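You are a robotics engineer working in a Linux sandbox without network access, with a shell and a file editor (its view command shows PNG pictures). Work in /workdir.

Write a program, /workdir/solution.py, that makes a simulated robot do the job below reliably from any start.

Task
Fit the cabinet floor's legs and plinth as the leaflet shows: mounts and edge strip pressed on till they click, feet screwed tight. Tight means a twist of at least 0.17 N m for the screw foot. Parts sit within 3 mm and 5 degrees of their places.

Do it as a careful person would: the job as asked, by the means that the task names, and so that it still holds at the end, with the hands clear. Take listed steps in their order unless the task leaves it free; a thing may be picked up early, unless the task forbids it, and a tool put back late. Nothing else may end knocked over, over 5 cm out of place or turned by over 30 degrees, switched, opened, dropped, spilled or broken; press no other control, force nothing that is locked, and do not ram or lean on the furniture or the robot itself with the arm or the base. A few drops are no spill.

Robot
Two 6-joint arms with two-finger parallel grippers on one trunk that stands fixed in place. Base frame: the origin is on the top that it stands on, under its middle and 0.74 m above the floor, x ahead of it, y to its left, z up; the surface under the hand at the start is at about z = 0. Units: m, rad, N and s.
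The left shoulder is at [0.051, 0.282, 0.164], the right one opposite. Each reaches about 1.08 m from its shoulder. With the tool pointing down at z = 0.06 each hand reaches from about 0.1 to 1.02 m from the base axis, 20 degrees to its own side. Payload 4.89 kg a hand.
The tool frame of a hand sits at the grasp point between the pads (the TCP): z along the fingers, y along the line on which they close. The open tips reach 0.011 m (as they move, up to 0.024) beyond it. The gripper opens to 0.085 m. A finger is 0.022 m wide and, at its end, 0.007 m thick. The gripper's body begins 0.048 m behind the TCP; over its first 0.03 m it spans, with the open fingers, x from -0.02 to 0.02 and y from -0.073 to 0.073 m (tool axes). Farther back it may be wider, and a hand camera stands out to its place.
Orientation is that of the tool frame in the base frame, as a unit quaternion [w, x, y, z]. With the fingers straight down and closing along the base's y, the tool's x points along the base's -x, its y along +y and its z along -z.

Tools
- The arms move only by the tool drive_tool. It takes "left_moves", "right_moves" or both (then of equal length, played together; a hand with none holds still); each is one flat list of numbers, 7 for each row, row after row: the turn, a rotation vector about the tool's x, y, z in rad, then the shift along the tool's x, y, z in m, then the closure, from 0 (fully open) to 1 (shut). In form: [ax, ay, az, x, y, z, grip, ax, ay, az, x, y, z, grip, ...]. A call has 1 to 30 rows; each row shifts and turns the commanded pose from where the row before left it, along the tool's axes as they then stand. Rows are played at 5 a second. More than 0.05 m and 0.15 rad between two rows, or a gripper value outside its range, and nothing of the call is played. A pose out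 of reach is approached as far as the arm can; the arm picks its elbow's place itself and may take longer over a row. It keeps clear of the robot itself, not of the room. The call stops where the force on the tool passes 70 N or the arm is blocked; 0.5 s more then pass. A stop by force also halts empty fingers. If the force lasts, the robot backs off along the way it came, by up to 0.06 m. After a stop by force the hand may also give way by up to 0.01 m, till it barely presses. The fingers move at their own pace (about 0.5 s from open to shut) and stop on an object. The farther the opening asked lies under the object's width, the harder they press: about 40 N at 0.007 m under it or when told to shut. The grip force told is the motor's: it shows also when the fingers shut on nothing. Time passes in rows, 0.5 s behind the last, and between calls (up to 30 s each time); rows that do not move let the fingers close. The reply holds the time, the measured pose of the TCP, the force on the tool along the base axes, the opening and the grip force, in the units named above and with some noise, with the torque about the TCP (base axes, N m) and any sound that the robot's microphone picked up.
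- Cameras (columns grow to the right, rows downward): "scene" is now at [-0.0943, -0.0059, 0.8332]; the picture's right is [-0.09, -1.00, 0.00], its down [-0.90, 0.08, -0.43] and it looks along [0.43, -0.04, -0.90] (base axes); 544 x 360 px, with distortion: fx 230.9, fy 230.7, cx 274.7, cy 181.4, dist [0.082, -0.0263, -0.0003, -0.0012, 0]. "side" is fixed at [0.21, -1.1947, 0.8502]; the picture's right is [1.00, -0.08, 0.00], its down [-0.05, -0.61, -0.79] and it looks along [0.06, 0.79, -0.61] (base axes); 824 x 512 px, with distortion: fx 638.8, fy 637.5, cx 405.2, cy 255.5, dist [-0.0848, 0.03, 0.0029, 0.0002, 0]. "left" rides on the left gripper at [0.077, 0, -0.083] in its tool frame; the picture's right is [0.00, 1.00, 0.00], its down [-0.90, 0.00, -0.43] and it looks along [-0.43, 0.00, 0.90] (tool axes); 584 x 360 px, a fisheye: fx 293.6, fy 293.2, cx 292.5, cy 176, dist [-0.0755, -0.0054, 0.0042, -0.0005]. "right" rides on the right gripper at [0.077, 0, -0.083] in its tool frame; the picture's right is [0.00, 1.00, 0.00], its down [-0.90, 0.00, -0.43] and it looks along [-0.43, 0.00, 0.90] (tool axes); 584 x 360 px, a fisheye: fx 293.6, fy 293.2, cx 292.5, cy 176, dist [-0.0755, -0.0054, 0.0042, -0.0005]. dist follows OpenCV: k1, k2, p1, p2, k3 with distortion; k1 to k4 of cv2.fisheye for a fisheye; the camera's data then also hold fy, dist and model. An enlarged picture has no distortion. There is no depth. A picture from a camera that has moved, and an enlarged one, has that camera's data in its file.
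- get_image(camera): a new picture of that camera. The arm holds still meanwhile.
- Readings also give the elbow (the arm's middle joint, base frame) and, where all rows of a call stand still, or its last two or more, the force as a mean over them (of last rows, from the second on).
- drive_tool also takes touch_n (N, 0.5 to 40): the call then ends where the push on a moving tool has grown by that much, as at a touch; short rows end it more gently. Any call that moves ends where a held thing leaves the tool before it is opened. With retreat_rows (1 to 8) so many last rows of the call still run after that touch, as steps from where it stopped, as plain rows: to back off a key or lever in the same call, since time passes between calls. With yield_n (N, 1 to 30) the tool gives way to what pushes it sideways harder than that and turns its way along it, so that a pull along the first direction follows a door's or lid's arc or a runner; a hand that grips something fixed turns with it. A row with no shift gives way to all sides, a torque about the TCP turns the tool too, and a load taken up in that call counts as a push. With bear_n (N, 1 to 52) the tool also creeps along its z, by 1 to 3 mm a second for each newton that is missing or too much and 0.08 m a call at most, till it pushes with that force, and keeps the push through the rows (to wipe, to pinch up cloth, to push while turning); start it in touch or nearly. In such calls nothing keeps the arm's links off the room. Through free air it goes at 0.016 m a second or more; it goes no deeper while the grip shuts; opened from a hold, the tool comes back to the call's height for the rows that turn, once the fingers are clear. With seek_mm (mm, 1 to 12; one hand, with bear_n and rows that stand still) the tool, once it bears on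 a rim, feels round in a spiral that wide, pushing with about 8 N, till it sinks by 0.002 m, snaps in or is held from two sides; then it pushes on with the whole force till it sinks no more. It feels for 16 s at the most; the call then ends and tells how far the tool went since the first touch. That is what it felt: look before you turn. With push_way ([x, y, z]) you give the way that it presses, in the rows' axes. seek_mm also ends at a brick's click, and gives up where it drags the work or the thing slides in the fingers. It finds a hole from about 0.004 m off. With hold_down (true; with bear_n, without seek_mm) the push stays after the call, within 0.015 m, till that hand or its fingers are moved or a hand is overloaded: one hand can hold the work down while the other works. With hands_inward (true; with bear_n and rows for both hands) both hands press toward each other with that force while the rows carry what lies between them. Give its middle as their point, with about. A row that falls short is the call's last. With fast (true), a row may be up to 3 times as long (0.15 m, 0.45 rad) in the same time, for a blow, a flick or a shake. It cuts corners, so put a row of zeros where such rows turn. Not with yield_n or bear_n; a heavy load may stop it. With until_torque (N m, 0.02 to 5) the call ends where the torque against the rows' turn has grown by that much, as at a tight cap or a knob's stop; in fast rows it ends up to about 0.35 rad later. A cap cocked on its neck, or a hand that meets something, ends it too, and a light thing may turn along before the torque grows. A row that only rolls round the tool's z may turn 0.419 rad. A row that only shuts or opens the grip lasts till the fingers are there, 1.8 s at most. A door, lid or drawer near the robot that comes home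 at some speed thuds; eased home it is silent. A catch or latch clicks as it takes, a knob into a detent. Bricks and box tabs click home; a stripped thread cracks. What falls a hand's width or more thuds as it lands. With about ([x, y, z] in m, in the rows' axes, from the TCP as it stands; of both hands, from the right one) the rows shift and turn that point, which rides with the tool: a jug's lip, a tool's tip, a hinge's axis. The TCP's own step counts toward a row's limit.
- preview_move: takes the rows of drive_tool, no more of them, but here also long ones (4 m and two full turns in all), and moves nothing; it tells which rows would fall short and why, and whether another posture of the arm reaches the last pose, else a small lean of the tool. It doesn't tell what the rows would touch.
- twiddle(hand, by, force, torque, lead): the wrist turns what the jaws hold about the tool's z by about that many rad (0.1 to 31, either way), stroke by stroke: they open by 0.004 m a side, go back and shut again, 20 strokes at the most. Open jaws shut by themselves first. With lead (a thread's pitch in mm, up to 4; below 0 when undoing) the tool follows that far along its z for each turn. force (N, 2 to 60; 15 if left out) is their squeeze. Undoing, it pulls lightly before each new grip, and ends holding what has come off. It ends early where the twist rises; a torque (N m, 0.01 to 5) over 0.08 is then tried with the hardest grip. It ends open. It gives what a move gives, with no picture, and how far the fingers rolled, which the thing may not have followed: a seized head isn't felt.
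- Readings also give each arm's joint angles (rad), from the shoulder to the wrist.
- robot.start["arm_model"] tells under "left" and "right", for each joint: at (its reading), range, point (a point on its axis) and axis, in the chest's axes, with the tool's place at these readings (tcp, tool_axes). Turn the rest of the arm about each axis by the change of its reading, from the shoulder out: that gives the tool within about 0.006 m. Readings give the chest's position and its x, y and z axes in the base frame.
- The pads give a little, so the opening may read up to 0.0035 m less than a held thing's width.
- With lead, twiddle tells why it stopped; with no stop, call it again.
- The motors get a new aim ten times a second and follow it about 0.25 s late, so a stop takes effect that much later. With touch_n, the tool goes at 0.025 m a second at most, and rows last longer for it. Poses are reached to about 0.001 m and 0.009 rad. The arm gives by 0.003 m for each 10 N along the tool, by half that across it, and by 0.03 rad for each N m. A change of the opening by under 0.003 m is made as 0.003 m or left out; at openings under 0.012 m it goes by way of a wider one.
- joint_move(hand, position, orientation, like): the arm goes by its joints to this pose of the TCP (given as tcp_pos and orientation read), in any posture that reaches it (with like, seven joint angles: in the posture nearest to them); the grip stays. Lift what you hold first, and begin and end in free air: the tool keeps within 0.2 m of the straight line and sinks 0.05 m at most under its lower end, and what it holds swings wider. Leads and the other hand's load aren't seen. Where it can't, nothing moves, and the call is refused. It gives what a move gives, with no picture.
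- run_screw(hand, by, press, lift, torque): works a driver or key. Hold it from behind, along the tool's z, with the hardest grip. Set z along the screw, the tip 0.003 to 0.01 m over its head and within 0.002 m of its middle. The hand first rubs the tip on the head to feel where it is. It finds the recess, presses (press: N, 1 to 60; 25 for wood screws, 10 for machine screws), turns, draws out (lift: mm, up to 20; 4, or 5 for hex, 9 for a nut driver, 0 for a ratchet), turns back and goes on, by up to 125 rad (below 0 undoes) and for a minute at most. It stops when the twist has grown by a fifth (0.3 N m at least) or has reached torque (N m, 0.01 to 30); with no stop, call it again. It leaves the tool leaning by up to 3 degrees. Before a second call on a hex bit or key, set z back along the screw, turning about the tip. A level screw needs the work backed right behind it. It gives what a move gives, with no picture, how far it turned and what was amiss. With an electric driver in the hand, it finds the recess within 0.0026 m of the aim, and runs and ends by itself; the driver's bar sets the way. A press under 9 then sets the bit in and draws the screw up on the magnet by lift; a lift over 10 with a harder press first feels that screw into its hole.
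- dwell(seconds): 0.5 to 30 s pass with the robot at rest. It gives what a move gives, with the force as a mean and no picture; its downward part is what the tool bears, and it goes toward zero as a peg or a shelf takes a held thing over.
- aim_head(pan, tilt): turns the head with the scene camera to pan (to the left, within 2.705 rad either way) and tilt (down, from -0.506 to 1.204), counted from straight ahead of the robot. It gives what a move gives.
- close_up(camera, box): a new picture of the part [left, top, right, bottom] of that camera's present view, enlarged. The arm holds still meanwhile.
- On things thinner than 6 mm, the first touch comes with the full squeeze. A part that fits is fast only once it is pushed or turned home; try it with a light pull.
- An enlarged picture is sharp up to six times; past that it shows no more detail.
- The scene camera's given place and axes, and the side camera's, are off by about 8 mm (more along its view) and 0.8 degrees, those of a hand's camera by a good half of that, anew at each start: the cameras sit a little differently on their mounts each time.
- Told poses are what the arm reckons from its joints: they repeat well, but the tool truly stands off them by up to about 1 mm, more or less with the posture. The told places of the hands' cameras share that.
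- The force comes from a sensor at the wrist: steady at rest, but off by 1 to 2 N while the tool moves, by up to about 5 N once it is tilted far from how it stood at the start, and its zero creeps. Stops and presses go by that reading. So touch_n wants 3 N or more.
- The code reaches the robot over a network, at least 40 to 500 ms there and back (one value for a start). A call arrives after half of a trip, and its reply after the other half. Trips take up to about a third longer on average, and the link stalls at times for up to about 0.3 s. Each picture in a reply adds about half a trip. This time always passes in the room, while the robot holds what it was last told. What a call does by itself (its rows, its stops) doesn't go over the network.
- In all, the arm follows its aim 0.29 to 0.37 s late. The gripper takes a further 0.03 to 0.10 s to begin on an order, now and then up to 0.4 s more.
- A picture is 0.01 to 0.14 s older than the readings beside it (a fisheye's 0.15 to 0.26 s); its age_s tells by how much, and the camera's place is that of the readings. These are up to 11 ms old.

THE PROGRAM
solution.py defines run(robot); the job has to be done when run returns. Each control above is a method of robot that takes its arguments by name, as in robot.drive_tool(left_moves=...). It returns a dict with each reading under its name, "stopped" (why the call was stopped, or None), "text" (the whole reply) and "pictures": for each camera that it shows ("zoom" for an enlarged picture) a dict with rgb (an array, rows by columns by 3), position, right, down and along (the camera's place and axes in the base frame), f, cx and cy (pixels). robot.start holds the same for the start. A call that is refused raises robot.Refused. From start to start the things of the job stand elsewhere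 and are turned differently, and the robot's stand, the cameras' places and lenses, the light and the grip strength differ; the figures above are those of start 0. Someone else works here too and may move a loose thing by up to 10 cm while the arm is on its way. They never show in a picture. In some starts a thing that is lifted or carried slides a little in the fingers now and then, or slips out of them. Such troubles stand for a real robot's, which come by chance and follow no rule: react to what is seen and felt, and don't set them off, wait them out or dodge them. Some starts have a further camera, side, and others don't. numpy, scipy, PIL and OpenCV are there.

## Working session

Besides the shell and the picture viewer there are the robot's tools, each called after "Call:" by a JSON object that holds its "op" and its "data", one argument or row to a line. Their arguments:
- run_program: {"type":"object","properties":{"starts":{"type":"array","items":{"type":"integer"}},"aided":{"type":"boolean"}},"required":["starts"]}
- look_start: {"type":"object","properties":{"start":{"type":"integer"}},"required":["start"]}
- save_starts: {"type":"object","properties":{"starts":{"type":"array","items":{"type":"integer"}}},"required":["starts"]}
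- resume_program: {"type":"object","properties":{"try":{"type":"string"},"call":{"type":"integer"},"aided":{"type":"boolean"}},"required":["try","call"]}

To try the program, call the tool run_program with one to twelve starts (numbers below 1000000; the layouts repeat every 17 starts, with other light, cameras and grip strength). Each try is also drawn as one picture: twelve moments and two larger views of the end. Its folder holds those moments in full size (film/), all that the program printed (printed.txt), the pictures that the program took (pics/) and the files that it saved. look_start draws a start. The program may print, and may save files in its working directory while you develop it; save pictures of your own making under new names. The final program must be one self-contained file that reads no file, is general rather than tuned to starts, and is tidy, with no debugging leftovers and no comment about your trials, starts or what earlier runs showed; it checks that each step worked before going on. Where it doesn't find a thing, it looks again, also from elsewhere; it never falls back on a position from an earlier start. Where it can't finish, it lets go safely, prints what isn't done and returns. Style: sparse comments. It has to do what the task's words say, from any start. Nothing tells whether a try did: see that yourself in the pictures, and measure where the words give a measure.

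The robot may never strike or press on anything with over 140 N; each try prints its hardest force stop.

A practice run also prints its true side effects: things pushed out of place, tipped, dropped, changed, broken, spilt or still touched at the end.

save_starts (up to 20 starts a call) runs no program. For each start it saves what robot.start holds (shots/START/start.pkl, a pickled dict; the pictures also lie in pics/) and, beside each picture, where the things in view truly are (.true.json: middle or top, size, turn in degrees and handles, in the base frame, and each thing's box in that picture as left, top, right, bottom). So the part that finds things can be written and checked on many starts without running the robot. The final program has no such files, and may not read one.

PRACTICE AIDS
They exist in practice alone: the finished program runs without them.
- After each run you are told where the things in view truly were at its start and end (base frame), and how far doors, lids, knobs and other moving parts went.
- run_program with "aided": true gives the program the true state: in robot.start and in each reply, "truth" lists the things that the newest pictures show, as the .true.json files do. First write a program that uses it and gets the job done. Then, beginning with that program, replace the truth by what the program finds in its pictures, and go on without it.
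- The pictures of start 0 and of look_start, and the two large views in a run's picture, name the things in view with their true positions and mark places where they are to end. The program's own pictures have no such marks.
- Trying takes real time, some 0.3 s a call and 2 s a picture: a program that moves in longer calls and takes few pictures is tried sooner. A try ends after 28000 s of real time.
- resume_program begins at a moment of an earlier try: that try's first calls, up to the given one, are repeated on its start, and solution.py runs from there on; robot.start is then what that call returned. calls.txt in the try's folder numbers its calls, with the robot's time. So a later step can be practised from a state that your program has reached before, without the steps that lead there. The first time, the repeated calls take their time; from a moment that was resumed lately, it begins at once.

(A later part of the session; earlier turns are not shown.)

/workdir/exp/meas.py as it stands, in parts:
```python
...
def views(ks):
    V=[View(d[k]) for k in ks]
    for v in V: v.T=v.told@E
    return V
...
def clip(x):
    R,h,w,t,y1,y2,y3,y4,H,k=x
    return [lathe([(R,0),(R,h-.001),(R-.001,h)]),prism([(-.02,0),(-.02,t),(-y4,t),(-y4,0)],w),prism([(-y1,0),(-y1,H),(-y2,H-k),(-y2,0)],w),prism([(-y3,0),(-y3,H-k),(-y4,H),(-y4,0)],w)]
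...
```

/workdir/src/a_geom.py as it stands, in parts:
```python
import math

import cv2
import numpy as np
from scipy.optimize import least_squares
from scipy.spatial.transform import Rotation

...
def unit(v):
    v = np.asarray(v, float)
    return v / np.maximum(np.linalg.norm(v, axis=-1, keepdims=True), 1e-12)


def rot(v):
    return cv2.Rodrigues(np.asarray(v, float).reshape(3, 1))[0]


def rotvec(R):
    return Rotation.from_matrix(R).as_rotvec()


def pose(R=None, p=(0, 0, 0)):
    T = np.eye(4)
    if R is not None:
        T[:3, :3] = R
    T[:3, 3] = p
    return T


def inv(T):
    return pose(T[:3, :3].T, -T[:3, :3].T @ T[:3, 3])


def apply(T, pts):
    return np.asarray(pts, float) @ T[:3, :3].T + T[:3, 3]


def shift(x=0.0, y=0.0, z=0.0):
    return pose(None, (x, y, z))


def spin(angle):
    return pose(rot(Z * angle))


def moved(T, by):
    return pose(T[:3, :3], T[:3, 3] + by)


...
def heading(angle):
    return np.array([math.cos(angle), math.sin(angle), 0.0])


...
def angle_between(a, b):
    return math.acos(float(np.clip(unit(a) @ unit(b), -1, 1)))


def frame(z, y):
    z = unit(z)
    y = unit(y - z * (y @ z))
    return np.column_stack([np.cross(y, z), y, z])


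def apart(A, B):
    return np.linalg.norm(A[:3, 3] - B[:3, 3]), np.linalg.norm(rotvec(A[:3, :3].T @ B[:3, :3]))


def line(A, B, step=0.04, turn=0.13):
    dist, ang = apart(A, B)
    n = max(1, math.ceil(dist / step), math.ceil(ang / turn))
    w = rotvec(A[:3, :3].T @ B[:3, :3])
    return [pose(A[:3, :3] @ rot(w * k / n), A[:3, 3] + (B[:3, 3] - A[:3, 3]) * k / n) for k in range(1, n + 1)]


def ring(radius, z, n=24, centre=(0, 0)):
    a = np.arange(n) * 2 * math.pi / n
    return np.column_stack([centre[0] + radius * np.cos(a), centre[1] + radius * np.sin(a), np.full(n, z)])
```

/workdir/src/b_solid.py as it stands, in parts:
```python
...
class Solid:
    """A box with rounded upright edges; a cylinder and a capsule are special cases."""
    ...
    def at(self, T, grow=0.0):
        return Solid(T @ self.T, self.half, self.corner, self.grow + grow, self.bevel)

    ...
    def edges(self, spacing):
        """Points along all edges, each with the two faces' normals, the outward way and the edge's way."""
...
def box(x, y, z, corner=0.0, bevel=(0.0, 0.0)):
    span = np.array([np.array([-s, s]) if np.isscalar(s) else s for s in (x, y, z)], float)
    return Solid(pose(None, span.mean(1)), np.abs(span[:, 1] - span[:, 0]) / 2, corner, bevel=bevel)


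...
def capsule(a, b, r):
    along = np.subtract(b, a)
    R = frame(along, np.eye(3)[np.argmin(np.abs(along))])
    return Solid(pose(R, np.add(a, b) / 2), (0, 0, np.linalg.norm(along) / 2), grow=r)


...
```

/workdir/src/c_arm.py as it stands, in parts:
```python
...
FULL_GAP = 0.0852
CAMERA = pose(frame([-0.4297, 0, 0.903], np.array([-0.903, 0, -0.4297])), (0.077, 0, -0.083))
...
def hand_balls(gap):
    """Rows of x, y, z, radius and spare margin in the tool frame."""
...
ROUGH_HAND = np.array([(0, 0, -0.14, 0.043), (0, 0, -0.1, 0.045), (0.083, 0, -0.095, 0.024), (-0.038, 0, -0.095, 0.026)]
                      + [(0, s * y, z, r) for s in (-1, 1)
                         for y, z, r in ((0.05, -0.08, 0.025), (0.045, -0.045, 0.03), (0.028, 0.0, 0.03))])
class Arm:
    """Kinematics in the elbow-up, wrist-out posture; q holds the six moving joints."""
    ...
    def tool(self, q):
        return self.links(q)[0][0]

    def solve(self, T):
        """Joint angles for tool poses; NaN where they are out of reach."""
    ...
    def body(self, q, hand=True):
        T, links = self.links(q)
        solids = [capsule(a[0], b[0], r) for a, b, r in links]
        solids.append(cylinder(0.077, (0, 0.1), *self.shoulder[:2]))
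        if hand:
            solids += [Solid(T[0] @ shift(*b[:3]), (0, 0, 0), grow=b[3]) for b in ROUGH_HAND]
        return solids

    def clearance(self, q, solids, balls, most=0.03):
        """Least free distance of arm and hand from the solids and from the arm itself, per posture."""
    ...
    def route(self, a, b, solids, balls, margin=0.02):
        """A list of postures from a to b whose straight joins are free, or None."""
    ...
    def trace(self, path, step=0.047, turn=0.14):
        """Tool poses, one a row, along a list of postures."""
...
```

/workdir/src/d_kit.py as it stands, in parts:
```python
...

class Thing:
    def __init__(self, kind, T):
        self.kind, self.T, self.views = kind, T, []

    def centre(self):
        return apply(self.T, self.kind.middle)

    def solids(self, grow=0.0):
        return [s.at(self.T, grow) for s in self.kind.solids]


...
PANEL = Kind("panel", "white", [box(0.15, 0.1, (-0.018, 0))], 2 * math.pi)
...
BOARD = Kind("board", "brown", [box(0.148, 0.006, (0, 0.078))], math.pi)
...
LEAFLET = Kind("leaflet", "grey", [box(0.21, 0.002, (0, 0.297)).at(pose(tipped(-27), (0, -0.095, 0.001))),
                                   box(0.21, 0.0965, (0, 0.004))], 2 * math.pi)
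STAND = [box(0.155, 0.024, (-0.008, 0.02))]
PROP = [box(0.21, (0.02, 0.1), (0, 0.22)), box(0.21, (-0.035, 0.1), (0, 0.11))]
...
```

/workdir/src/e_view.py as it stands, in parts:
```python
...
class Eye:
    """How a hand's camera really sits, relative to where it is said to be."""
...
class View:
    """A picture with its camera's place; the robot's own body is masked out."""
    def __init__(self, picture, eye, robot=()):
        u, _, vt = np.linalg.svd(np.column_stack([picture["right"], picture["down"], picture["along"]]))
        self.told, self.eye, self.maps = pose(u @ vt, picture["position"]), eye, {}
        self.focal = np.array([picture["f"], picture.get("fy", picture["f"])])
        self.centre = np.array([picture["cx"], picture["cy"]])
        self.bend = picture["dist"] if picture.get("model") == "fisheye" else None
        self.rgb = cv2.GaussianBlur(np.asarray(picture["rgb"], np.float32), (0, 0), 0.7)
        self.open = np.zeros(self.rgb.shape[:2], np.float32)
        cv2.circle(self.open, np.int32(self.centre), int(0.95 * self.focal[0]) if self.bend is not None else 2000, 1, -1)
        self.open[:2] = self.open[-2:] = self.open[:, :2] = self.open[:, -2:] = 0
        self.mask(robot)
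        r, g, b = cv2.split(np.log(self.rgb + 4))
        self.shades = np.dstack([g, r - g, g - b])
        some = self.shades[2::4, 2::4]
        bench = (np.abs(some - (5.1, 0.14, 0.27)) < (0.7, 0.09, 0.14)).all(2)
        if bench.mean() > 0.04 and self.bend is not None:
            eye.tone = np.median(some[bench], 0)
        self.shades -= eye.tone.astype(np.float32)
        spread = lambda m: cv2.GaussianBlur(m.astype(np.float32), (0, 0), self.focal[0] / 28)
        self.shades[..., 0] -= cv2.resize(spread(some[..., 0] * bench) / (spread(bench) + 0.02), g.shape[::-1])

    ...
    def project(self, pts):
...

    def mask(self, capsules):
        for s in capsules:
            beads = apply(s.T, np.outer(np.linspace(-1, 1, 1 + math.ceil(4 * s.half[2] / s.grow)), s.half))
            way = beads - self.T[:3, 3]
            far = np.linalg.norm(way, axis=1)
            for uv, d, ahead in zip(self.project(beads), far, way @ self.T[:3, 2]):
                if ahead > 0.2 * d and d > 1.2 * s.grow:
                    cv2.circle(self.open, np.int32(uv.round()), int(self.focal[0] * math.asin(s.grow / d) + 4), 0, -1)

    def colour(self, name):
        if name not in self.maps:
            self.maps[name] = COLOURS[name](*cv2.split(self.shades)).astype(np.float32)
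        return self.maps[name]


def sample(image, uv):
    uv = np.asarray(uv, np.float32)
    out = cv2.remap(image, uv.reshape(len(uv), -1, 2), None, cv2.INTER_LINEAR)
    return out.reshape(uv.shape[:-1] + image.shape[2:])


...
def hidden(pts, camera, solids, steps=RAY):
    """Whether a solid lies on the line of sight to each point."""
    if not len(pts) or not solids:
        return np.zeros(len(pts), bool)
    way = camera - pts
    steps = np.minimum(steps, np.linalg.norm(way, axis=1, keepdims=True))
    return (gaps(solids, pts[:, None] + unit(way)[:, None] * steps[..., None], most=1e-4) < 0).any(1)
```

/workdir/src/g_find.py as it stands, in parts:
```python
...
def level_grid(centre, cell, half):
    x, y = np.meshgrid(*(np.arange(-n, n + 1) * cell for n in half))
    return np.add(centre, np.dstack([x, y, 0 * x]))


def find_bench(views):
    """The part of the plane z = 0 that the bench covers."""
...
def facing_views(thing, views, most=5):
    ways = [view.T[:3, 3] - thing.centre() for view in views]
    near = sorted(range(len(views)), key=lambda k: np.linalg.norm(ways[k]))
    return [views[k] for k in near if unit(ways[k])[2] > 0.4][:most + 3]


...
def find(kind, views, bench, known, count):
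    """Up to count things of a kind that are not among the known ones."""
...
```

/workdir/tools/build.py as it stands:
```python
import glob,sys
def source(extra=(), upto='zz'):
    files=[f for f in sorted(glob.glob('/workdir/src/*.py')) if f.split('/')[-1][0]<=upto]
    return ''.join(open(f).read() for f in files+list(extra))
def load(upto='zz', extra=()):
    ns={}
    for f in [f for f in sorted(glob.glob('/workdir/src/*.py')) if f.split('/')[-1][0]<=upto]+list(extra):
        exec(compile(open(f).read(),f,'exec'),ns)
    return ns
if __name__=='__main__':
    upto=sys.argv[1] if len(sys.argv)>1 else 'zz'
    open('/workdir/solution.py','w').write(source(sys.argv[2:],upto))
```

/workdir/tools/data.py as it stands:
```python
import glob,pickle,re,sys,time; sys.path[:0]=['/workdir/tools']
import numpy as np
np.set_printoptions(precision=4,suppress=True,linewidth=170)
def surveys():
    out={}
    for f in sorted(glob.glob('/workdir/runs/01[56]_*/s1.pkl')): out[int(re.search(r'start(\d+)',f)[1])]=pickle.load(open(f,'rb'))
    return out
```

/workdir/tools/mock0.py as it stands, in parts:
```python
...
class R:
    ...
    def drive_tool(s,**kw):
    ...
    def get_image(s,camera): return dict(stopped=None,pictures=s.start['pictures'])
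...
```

```bash
cd /workdir && ls runs/008*/ runs/008*/pics | head -30; head -c 900 runs/008*/calls.txt; df -h /workdir | tail -1; du -sh runs; cat exp/brief.py; sed -n 1,40p exp/e4.py; grep -h "snap\|pop" runs/007*/printed.txt runs/009*/printed.txt | cut -c1-330 | head -5
```

```text
runs/008_start0/:
calls.txt
e5.pkl
film
film.png
pics
printed.txt
solution.py

runs/008_start0/pics:
076_zoom.json
076_zoom.png
089_zoom.json
089_zoom.png
091_zoom.json
091_zoom.png
096_zoom.json
096_zoom.png
103_zoom.json
103_zoom.png
111_zoom.json
111_zoom.png
118_zoom.json
118_zoom.png
126_zoom.json
126_zoom.png
130_zoom.json
130_zoom.png
1 1.7 s drive_tool
2 3.6 s drive_tool
3 6.2 s drive_tool
4 9.0 s drive_tool
5 12.1 s drive_tool
6 12.5 s close_up
7 16.3 s drive_tool
8 16.7 s close_up
9 18.9 s drive_tool
10 19.3 s close_up
11 19.8 s get_image
12 22.1 s drive_tool
13 22.5 s close_up
14 23.1 s get_image
15 25.3 s drive_tool
16 25.7 s close_up
17 26.3 s get_image
18 29.5 s drive_tool
19 32.0 s drive_tool
20 33.7 s drive_tool
21 34.0 s get_image
22 35.7 s drive_tool
23 37.7 s drive_tool
24 38.1 s get_image
25 39.8 s drive_tool
26 40.1 s get_image
27 46.0 s drive_tool
28 47.5 s drive_tool
29 51.4 s drive_tool
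30 51.8 s close_up
31 54.7 s drive_tool
32 55.1 s close_up
33 58.3 s drive_tool
34 58.7 s close_up
35 61.9 s drive_tool
36 62.3 s close_up
37 64.1 s drive_tool
38 66.0 s drive_tool
39 67.9 s drive_tool
40 69.7 s drive_tool
41 71.6 s drive_tool
42 72.0 s close_up
43 75.2 s drive_tool
44 75.6 s close_up
45 77.7 s drive_t/dev/vda        252G  2.1G   80G   3% /
428M	runs
def brief(r, side='right', tag=''):
    t=[l for l in r['text'].split('\n') if not l.startswith(('left' if side=='right' else 'right','chest','head',side+'_elbow',side+'_joint',side+' joints',side+'_orientation'))]
    print(tag,' | '.join(t).replace(side+'_',''))
def run(robot):
    R, L = H(robot,'right'), H(robot,'left')
    out={}
    R.grip=1.0
    L.view((0.37,-0.116,0.05),0.36,lean=1.15,az=1.75,yaw=0.18+math.pi)
    def obs(n): out[n]=L.pic(6)
    way=[float(v) for v in R.T[:3,:3].T@-Z]
    obs('above')
    brief(R.play(line(R.T,moved(R.T,-Z*0.012),0.001),touch_n=4),tag='touch'); obs('touch')
    brief(R.play([R.T]*10,bear_n=34,push_way=way),tag='34'); obs('34')
    brief(R.play([R.T]*10,bear_n=40,push_way=way),tag='40'); obs('40')
    brief(R.play([R.T]*3),tag='rest')
    for i in range(4):
        brief(R.play([moved(R.T,Z*0.001)]+[moved(R.T,Z*0.001)]*3),tag='pull')
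    obs('pull')
    brief(R.play([R.T]*10,bear_n=34,push_way=way),tag='34'); obs('34b')
    for i in range(4):
        brief(R.play([moved(R.T,Y*0.001)]*4),tag='side')
    obs('side')
    brief(R.play([R.T]*10,bear_n=34,push_way=way),tag='34')
    brief(R.play([R.T]*4,grip=0.35),tag='open'); obs('open'); brief(R.go(R.T@shift(z=-0.06)))
    pickle.dump(out, open('e4.pkl','wb'))
40 time: 61.9 | tcp_pos: [0.3701, -0.1218, 0.0505] | force: [-8.9, 0.6, 38.6] | mean force: [-8.05, -1.26, 31.0] | torque: [0.01, 0.54, 0.26] | finger_gap: 0.034 | grip_force: 39.6 | heard: snap
```

```bash
cd /workdir && python - <<'EOF'
s=open('src/e_view.py').read()
s=s.replace('''        self.open = np.zeros(self.rgb.shape[:2], np.float32)
        cv2.circle(self.open, np.int32(self.centre), int(0.95 * self.focal[0]) if self.bend is not None else 2000, 1, -1)
        self.open[:2] = self.open[-2:] = self.open[:, :2] = self.open[:, -2:] = 0
        self.mask(robot)
''','''        self.robot = robot
        self.mask()
''')
s=s.replace('''    def mask(self, capsules):
        for s in capsules:
''','''    def mask(self):
        self.open = np.zeros(self.rgb.shape[:2], np.float32)
        cv2.circle(self.open, np.int32(self.centre), int(0.95 * self.focal[0]) if self.bend is not None else 2000, 1, -1)
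        self.open[:2] = self.open[-2:] = self.open[:, :2] = self.open[:, -2:] = 0
        for s in self.robot:
''')
open('src/e_view.py','w').write(s)
s=open('src/d_kit.py').read()
s=s.replace("self.kind, self.T, self.views = kind, T, []","self.kind, self.T, self.views, self.score = kind, T, [], 0.0")
open('src/d_kit.py','w').write(s)
EOF
cat > src/h_robot.py <<'EOF'


# ---------------------------------------------------------------- moving the hands

class Setback(Exception):
    """A step went wrong; the job can go on after a fresh look."""


GIVE = np.array([0.00015, 0.00015, 0.0003])
POST = [capsule((0, 0, 0), (-0.1, 0, 0.85), 0.048), capsule((0, 0, 0), (0, 0, 0.06), 0.058)]
ROOM = POST + [box(3, 3, (-1, 0)), box((-1, -0.38), 3, (0, 2))]


class Hand(Arm):
    def __init__(self, side, robot, state):
        super().__init__(side, state)
        self.side, self.robot, self.state = side, robot, state
        self.eye, self.opening, self.heard = Eye(), FULL_GAP, []
        self.load = self.hold = self.other = None
        self.tare = np.zeros(3)
        self.camera = inv(self.T) @ View(state["pictures"][side], self.eye).told

    def reading(self, name):
        return np.array(self.state[f"{self.side}_{name}"], float)

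    @property
    def T(self):
        return pose(Rotation.from_quat(np.roll(self.reading("orientation"), -1)).as_matrix(), self.reading("tcp_pos"))

    @property
    def q(self):
        return np.delete(self.reading("joint angles"), 2)

    @property
    def gap(self):
        return float(self.reading("finger_gap"))

    def balls(self):
        return np.vstack([hand_balls(self.gap)] + ([self.load.kind.balls(self.hold)] if self.load else []))

    def occupied(self, q):
        """The solids of the arm and of what it holds."""
        return self.body(q) + ([s.at(self.tool(q) @ self.hold) for s in self.load.kind.solids] if self.load else [])

    def base(self):
        return [capsule(self.shoulder * (1, 1, 0.1), self.shoulder + 0.012 * Z, 0.076)]

    def rows(self, steps, **options):
        """Plays turns and shifts in the tool's axes; returns why they were cut short, if they were."""
        grip = float(np.clip(1 - self.opening / FULL_GAP, 0, 1))
        for first in range(0, len(steps), 30):
            moves = [float(v) for step in steps[first:first + 30] for v in (*step, grip)]
            reply = self.robot.drive_tool(**{self.side + "_moves": moves}, **options)
            self.state.update(reply)
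            self.heard += re.findall(r"[a-z]+", str(reply.get("heard") or ""))
            if self.load:
                self.load.T = self.T @ self.hold
            if reply["stopped"]:
                return reply["stopped"]
        return None

    def play(self, poses, rest=0, **options):
        steps = [inv(a) @ b for a, b in zip([self.T] + poses, poses)]
        return self.rows([(*rotvec(s[:3, :3]), *s[:3, 3]) for s in steps] + [np.zeros(6)] * rest, **options)

    def follow(self, poses, rest=2):
        stopped = self.play(poses, rest)
        if stopped:
            raise Setback(f"the {self.side} arm was held up ({stopped})")

    def move(self, T, step=0.03, rest=2):
        self.follow(line(self.T, T, step, 0.12), rest)

    def feel(self, T, force=5, step=0.004):
        """Goes straight toward a pose and tells whether something was touched on the way."""
        return bool(self.play(line(self.T, T, step, 0.05), touch_n=force))

    def roll(self, angle, step=0.41, rest=0, **options):
        n = math.ceil(abs(angle) / step)
        return self.rows([(0, 0, angle / max(n, 1), 0, 0, 0)] * n + [np.zeros(6)] * rest, **options)

    def grip(self, opening, rows=1):
        self.opening = min(opening, FULL_GAP)
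        self.rows([np.zeros(6)] * rows)

    def press(self, force, way, **options):
        way = [float(v) for v in self.T[:3, :3].T @ way]
        return self.rows([np.zeros(6)] * 5, bear_n=force, push_way=way, **options)

    def zero(self):
        self.tare = self.reading("force")

    def relax(self):
        """Takes back the arm's spring, so that the hand stays where it is but no longer pushes."""
        for _ in range(3):
            push = self.T[:3, :3].T @ (self.reading("force") - self.tare)
            if np.linalg.norm(push) < 3:
                break
            self.rows([(0, 0, 0, *push * GIVE / 2)] * 2 + [np.zeros(6)] * 2)

    def shape(self, own):
        """Capsules that cover the arm in a picture, its own camera's or the other's."""
        T, links = self.links(self.q)
        balls = [b for b in hand_balls(self.gap) if b[0] < 0.04] if own else ROUGH_HAND
        return ([capsule(a[0], b[0], 0.85 * r) for a, b, r in links[:6 if own else None]]
                + [capsule(self.shoulder * (1, 1, 0.05), self.shoulder, 0.07)]
                + [Solid(self.T @ shift(*b[:3]), (0, 0, 0), grow=b[3]) for b in balls])

    def picture(self):
        for _ in range(3):
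            reply = self.robot.get_image(camera=self.side)
            view = View(reply["pictures"][self.side], self.eye, POST + self.shape(True) + self.other.shape(False))
            dist, angle = apart(view.told, self.T @ self.camera)
            if dist < 0.0006 and angle < 0.003:
                break
            self.rows([np.zeros(6)] * 2)
        return view


def look_turns():
    ways = [-Z] + [math.sin(lean) * heading(k * math.pi / 4) - math.cos(lean) * Z for lean in (0.42, 0.8) for k in range(8)]
    return np.array([frame(way, np.cross(way, X + 0.1 * Y)) @ rot(Z * k * math.pi / 4) for way in ways for k in range(8)])


LOOK_TURNS = look_turns()


class Rig:
    """Both arms among the things on the bench."""

    def __init__(self, robot):
        state = dict(robot.start)
        self.hands = [Hand(side, robot, state) for side in ("left", "right")]
        self.hands[0].other, self.hands[1].other = self.hands[::-1]
        self.things, self.fixtures, self.views = [], [], []

    def solids(self, hand, but=()):
        things = [t for t in self.things if t not in but and t is not hand.load]
        return ROOM + self.fixtures + hand.other.base() + [s for t in things for s in t.solids()]

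    def blockers(self, but=()):
        return [s for t in self.things if t not in but for s in t.solids()]

    def drive(self, hand, q):
        if np.abs(q - hand.q).max() < 0.01:
            return True
        path = hand.route(hand.q, q, self.solids(hand) + hand.other.occupied(hand.other.q), hand.balls())
        if path:
            hand.follow(hand.trace(path))
        return bool(path)

    def make_room(self, hand, postures, may_stay=True):
        """Parks the other arm clear of these postures."""
        other = hand.other
        taken = [s for q in postures for s in hand.occupied(q)]
        if may_stay and other.clearance(other.q, taken, other.balls())[0] > 0.025:
            return True
        parks = np.array([(turn, lift, bend, lift + bend, math.pi / 2, np.clip(other.q[5], -1.6, 1.6))
                          for lift, bend in ((-0.7, 1.75), (-0.3, 1.5)) for turn in np.arange(-1.8, 1.7, 0.3)])
        parks = parks[(parks[:, 0] >= other.low[0])]
        parks = parks[other.clearance(parks, self.solids(other) + taken + hand.occupied(hand.q), other.balls()) > 0.025]
        effort = np.abs(parks[:, 0] - other.q[0]) + 0.7 * np.abs(parks[:, 0] + 0.5) + parks[:, 1]
        sweeps = other.q + (parks[:, None] - other.q) * np.linspace(0.2, 1, 9)[:, None]
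        sweeps[..., 1:] = parks[:, None, 1:]
        blocked = other.clearance(sweeps.reshape(-1, 6), self.solids(other), other.balls()).reshape(-1, 9).min(1) < 0
        return any(self.drive(other, parks[k]) for k in np.argsort(effort + 10 * blocked)[:4])

    def travel(self, hand, q, later=()):
        between = [hand.q + (q - hand.q) * t for t in (0.3, 0.5, 0.7)]
        ready = self.make_room(hand, [q, *later, *between]) or self.make_room(hand, [q, *later])
        if not (ready and (self.drive(hand, q) or self.make_room(hand, [q, *later], False) and self.drive(hand, q))):
            raise Setback(f"no way for the {self.side_name(hand)}")

    @staticmethod
    def side_name(hand):
        return hand.side + " arm"

    def vantages(self, hand, point, distance, solids, turns=LOOK_TURNS):
        """Free postures whose camera faces a point, with the camera's direction from the point."""
        T = np.tile(np.eye(4), (len(turns), 1, 1))
        back = -turns @ CAMERA[:3, 2]
        T[:, :3, :3], T[:, :3, 3] = turns, point + distance * back - turns @ CAMERA[:3, 3]
        q = hand.solve(T)
        free = (hand.clearance(q, solids, hand.balls()) > 0.018) & (back[:, 2] > 0.55)
        return q[free], back[free]

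    def look(self, point, distance, hands=None, unlike=(), but=(), turns=LOOK_TURNS):
        """A picture of a point from the handiest free place, if possible not from where other views were taken."""
        options = []
        for hand in hands or self.hands:
            for far in distance, distance + 0.08:
                for q, back in zip(*self.vantages(hand, point, far, self.solids(hand), turns)):
                    near = min([angle_between(back, v.T[:3, 3] - point) for v in unlike], default=1)
                    effort = np.abs((q - hand.q) * (1, 1, 0.8, 0.6, 0.6, 0.5)).sum()
                    options.append((effort + 8 * (far - distance) + 8 * max(0.6 - near, 0) + 3 * (1 - back[2]), hand, q))
        tries = 0
        for _, hand, q in sorted(options, key=lambda o: o[0]):
            around = point + np.vstack([ring(0.02, 0.015, 4)])
            camera = (hand.tool(q) @ CAMERA)[:3, 3]
            if hidden(around, camera, self.solids(hand, but) + hand.body(q, False)[:6]).sum() > 1:
                continue
            try:
                self.travel(hand, q)
                return self.note(hand.picture())
            except NoWay:
                tries += 1
                if tries > 2:
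                    break
        return None

    def note(self, view):
        self.views.append(view)
        return view
EOF
python - <<'EOF'
s=open('/workdir/src/h_robot.py').read()
s=s.replace('''            raise Setback(f"no way for the {self.side_name(hand)}")

    @staticmethod
    def side_name(hand):
        return hand.side + " arm"
''','''            raise NoWay(f"the {hand.side} arm found no free way")
''').replace('''

GIVE =''','''

class NoWay(Setback):
    pass


GIVE =''').replace("np.vstack([ring(0.02, 0.015, 4)])","ring(0.02, 0.015, 4)")
open('/workdir/src/h_robot.py','w').write(s)
s=open('/workdir/src/a_geom.py').read().replace("import math\n","import math\nimport re\n").replace("from scipy.optimize import least_squares\n","").rstrip()+"\n"
open('/workdir/src/a_geom.py','w').write(s)
s=open('/workdir/src/d_kit.py').read()
s=s.replace('''

class Thing:''','''
    def balls(self, T):
        """Small balls over the thing's surface, for checking the way while it is carried."""
        pts = self.edges[:, 0]
        pts = pts[np.unique(np.floor(pts / 0.012 + 0.5), axis=0, return_index=True)[1]]
        return np.column_stack([apply(T, pts), np.tile((0.0015, 0.001), (len(pts), 1))])


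class Thing:''')
open('/workdir/src/d_kit.py','w').write(s)
EOF
cat > src/i_survey.py <<'EOF'


# ---------------------------------------------------------------- getting to know the bench

LOOSE = np.array([0.02, 0.02, 0.06, 0.006, 0.006, 0.0015])


class Bench(Rig):
    def of(self, kind):
        return [t for t in self.things if t.kind is kind]

    def overview(self, hand, x, y, height=0.48):
        along = unit(-Z + 0.8 * (0.38 - x) * X * (x < 0.38))
        q = hand.solve(pose(frame(along, np.cross(along, -Y)), (x, hand.sign * y, height)) @ inv(CAMERA))[0]
        if hand.clearance(q, self.solids(hand), hand.balls())[0] > 0.02:
            try:
                self.travel(hand, q)
                self.note(hand.picture())
            except NoWay:
                pass

    def gather(self, kind, views, least=0.72):
        """Adds the things of a kind that the views show, and tells whether all are known now."""
        missing = kind.count - len(self.of(kind))
        if missing > 0:
            for thing in find(kind, views, self.top, self.things, missing)[:missing]:
                if thing.score > least:
                    thing.views = facing_views(thing, views)
                    self.things.append(thing)
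        return len(self.of(kind)) >= kind.count

    def survey(self):
        # Until the tall things are known, the hands stay high and the shoulders do not swing outward.
        self.fixtures = [box(2, 2, (0, 0.07)), box((0.42, 1), 0.6, (0, 0.28))]
        limits = [hand.low[0] for hand in self.hands]
        for hand in self.hands:
            hand.low[0] = min(hand.q[0] - 0.05, -0.3)
            hand.move(moved(hand.T, Z * max(0.38 - hand.T[2, 3], 0.02)), 0.045, 0)
        for places in ((0.43, 0.33), (0.25, 0.1)), ((0.55, 0.12), (0.36, 0.22, 0.6)), ((0.3, -0.05), (0.55, 0.4)):
            for hand in sorted(self.hands, key=lambda h: -h.sign * h.T[1, 3]):
                for place in places:
                    self.overview(hand, *place)
            self.top = find_bench(self.views)
            if all([self.gather(kind, self.views, 0.62) for kind in (PANEL, BOARD, LEAFLET)]):
                break
        if not self.of(PANEL):
            raise Setback("the panel was not found")
        self.panel = self.of(PANEL)[0]
        self.face_front()
        self.fixtures = [s.at(t.T) for kind, solids in ((BOARD, STAND), (LEAFLET, PROP)) for t in self.of(kind) for s in solids]
        self.fixtures.append(box(2, 2, (0, 0.07)))
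        for hand, limit in zip(self.hands, limits):
            hand.low[0] = limit
        for hand in sorted(self.hands, key=lambda h: h.sign * h.T[1, 3]):
            self.circle_panel(hand)
            self.overview(hand, 0.6, 0.45, 0.45)
            self.overview(hand, 0.28, 0.64, 0.45)
        self.fixtures.pop()
        self.calibrate()

    def face_front(self):
        """Turns the panel's frame so that the printed arrow points along its -y."""
        arrow = level_grid((0, -0.032, 0), 0.004, (3, 4)).reshape(-1, 3)
        blue = [sum((sample(v.colour("blue"), uv) * sample(v.open, uv)).sum()
                    for v in self.views for uv in [v.project(apply(self.panel.T, arrow * side))]) for side in (1, -1)]
        if blue[1] > blue[0]:
            self.panel.T = self.panel.T @ spin(math.pi)

    def circle_panel(self, hand):
        """Pictures of the panel with the wrist rolled and leaning, which show how the camera sits."""
        centre = self.panel.T[:3, 3]
        places = [centre + (x, y, z) for z in (0.19, 0.24, 0.3) for x, y in ((0, 0), (0.05, 0), (0.05, -0.06 * hand.sign))]
        postures = np.repeat(hand.solve([pose(frame(-Z, Y), p) for p in places])[:, None], 15, 1)
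        postures[..., 5] = np.linspace(-2.1, 2.1, 15)
        free = hand.clearance(postures.reshape(-1, 6), self.solids(hand), hand.balls()).reshape(-1, 15).min(1) > 0.015
        if free.any():
            postures = postures[free][0][::1 if hand.q[5] < 0 else -1]
            self.travel(hand, postures[0], postures[3::3])
            self.note(hand.picture())
            for _ in range(2):
                hand.roll((postures[7] - postures[0])[5] * hand.roll_sense, rest=2)
                self.note(hand.picture())
        leaning = LOOK_TURNS[LOOK_TURNS[:, 2, 2] > -0.8]
        for _ in range(1 if free.any() else 3):
            self.look(centre + 0.06 * Z, 0.22, [hand], self.views[-2:], turns=leaning)

    def calibrate(self):
        eyes = [hand.eye for hand in self.hands]
        for reach in 0.014, 0.004:
            fit([self.panel], self.views, self.blockers([self.panel]), LOOSE, reach, eyes=eyes)
            for view in self.views:
                view.mask()
        self.top = find_bench(self.views)
        for board in self.of(BOARD):
            fit([board], facing_views(board, self.views), self.blockers([board]), LOOSE)
EOF
python - <<'EOF'
import sys; sys.path[:0]=['/workdir/tools']
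from dev import *
st=pickle.load(open('/workdir/shots/0/start.pkl','rb'))
for s in('left','right'):
    a=Arm(s,st); q=np.delete(st[s+'_joint angles'],2); print(s,a.solve(a.tool(q)@spin(0.3))[0]-q)
EOF
```

```text
left [ 0.   0.   0.   0.   0.  -0.3]
right [ 0.  -0.   0.   0.   0.   0.3]
```

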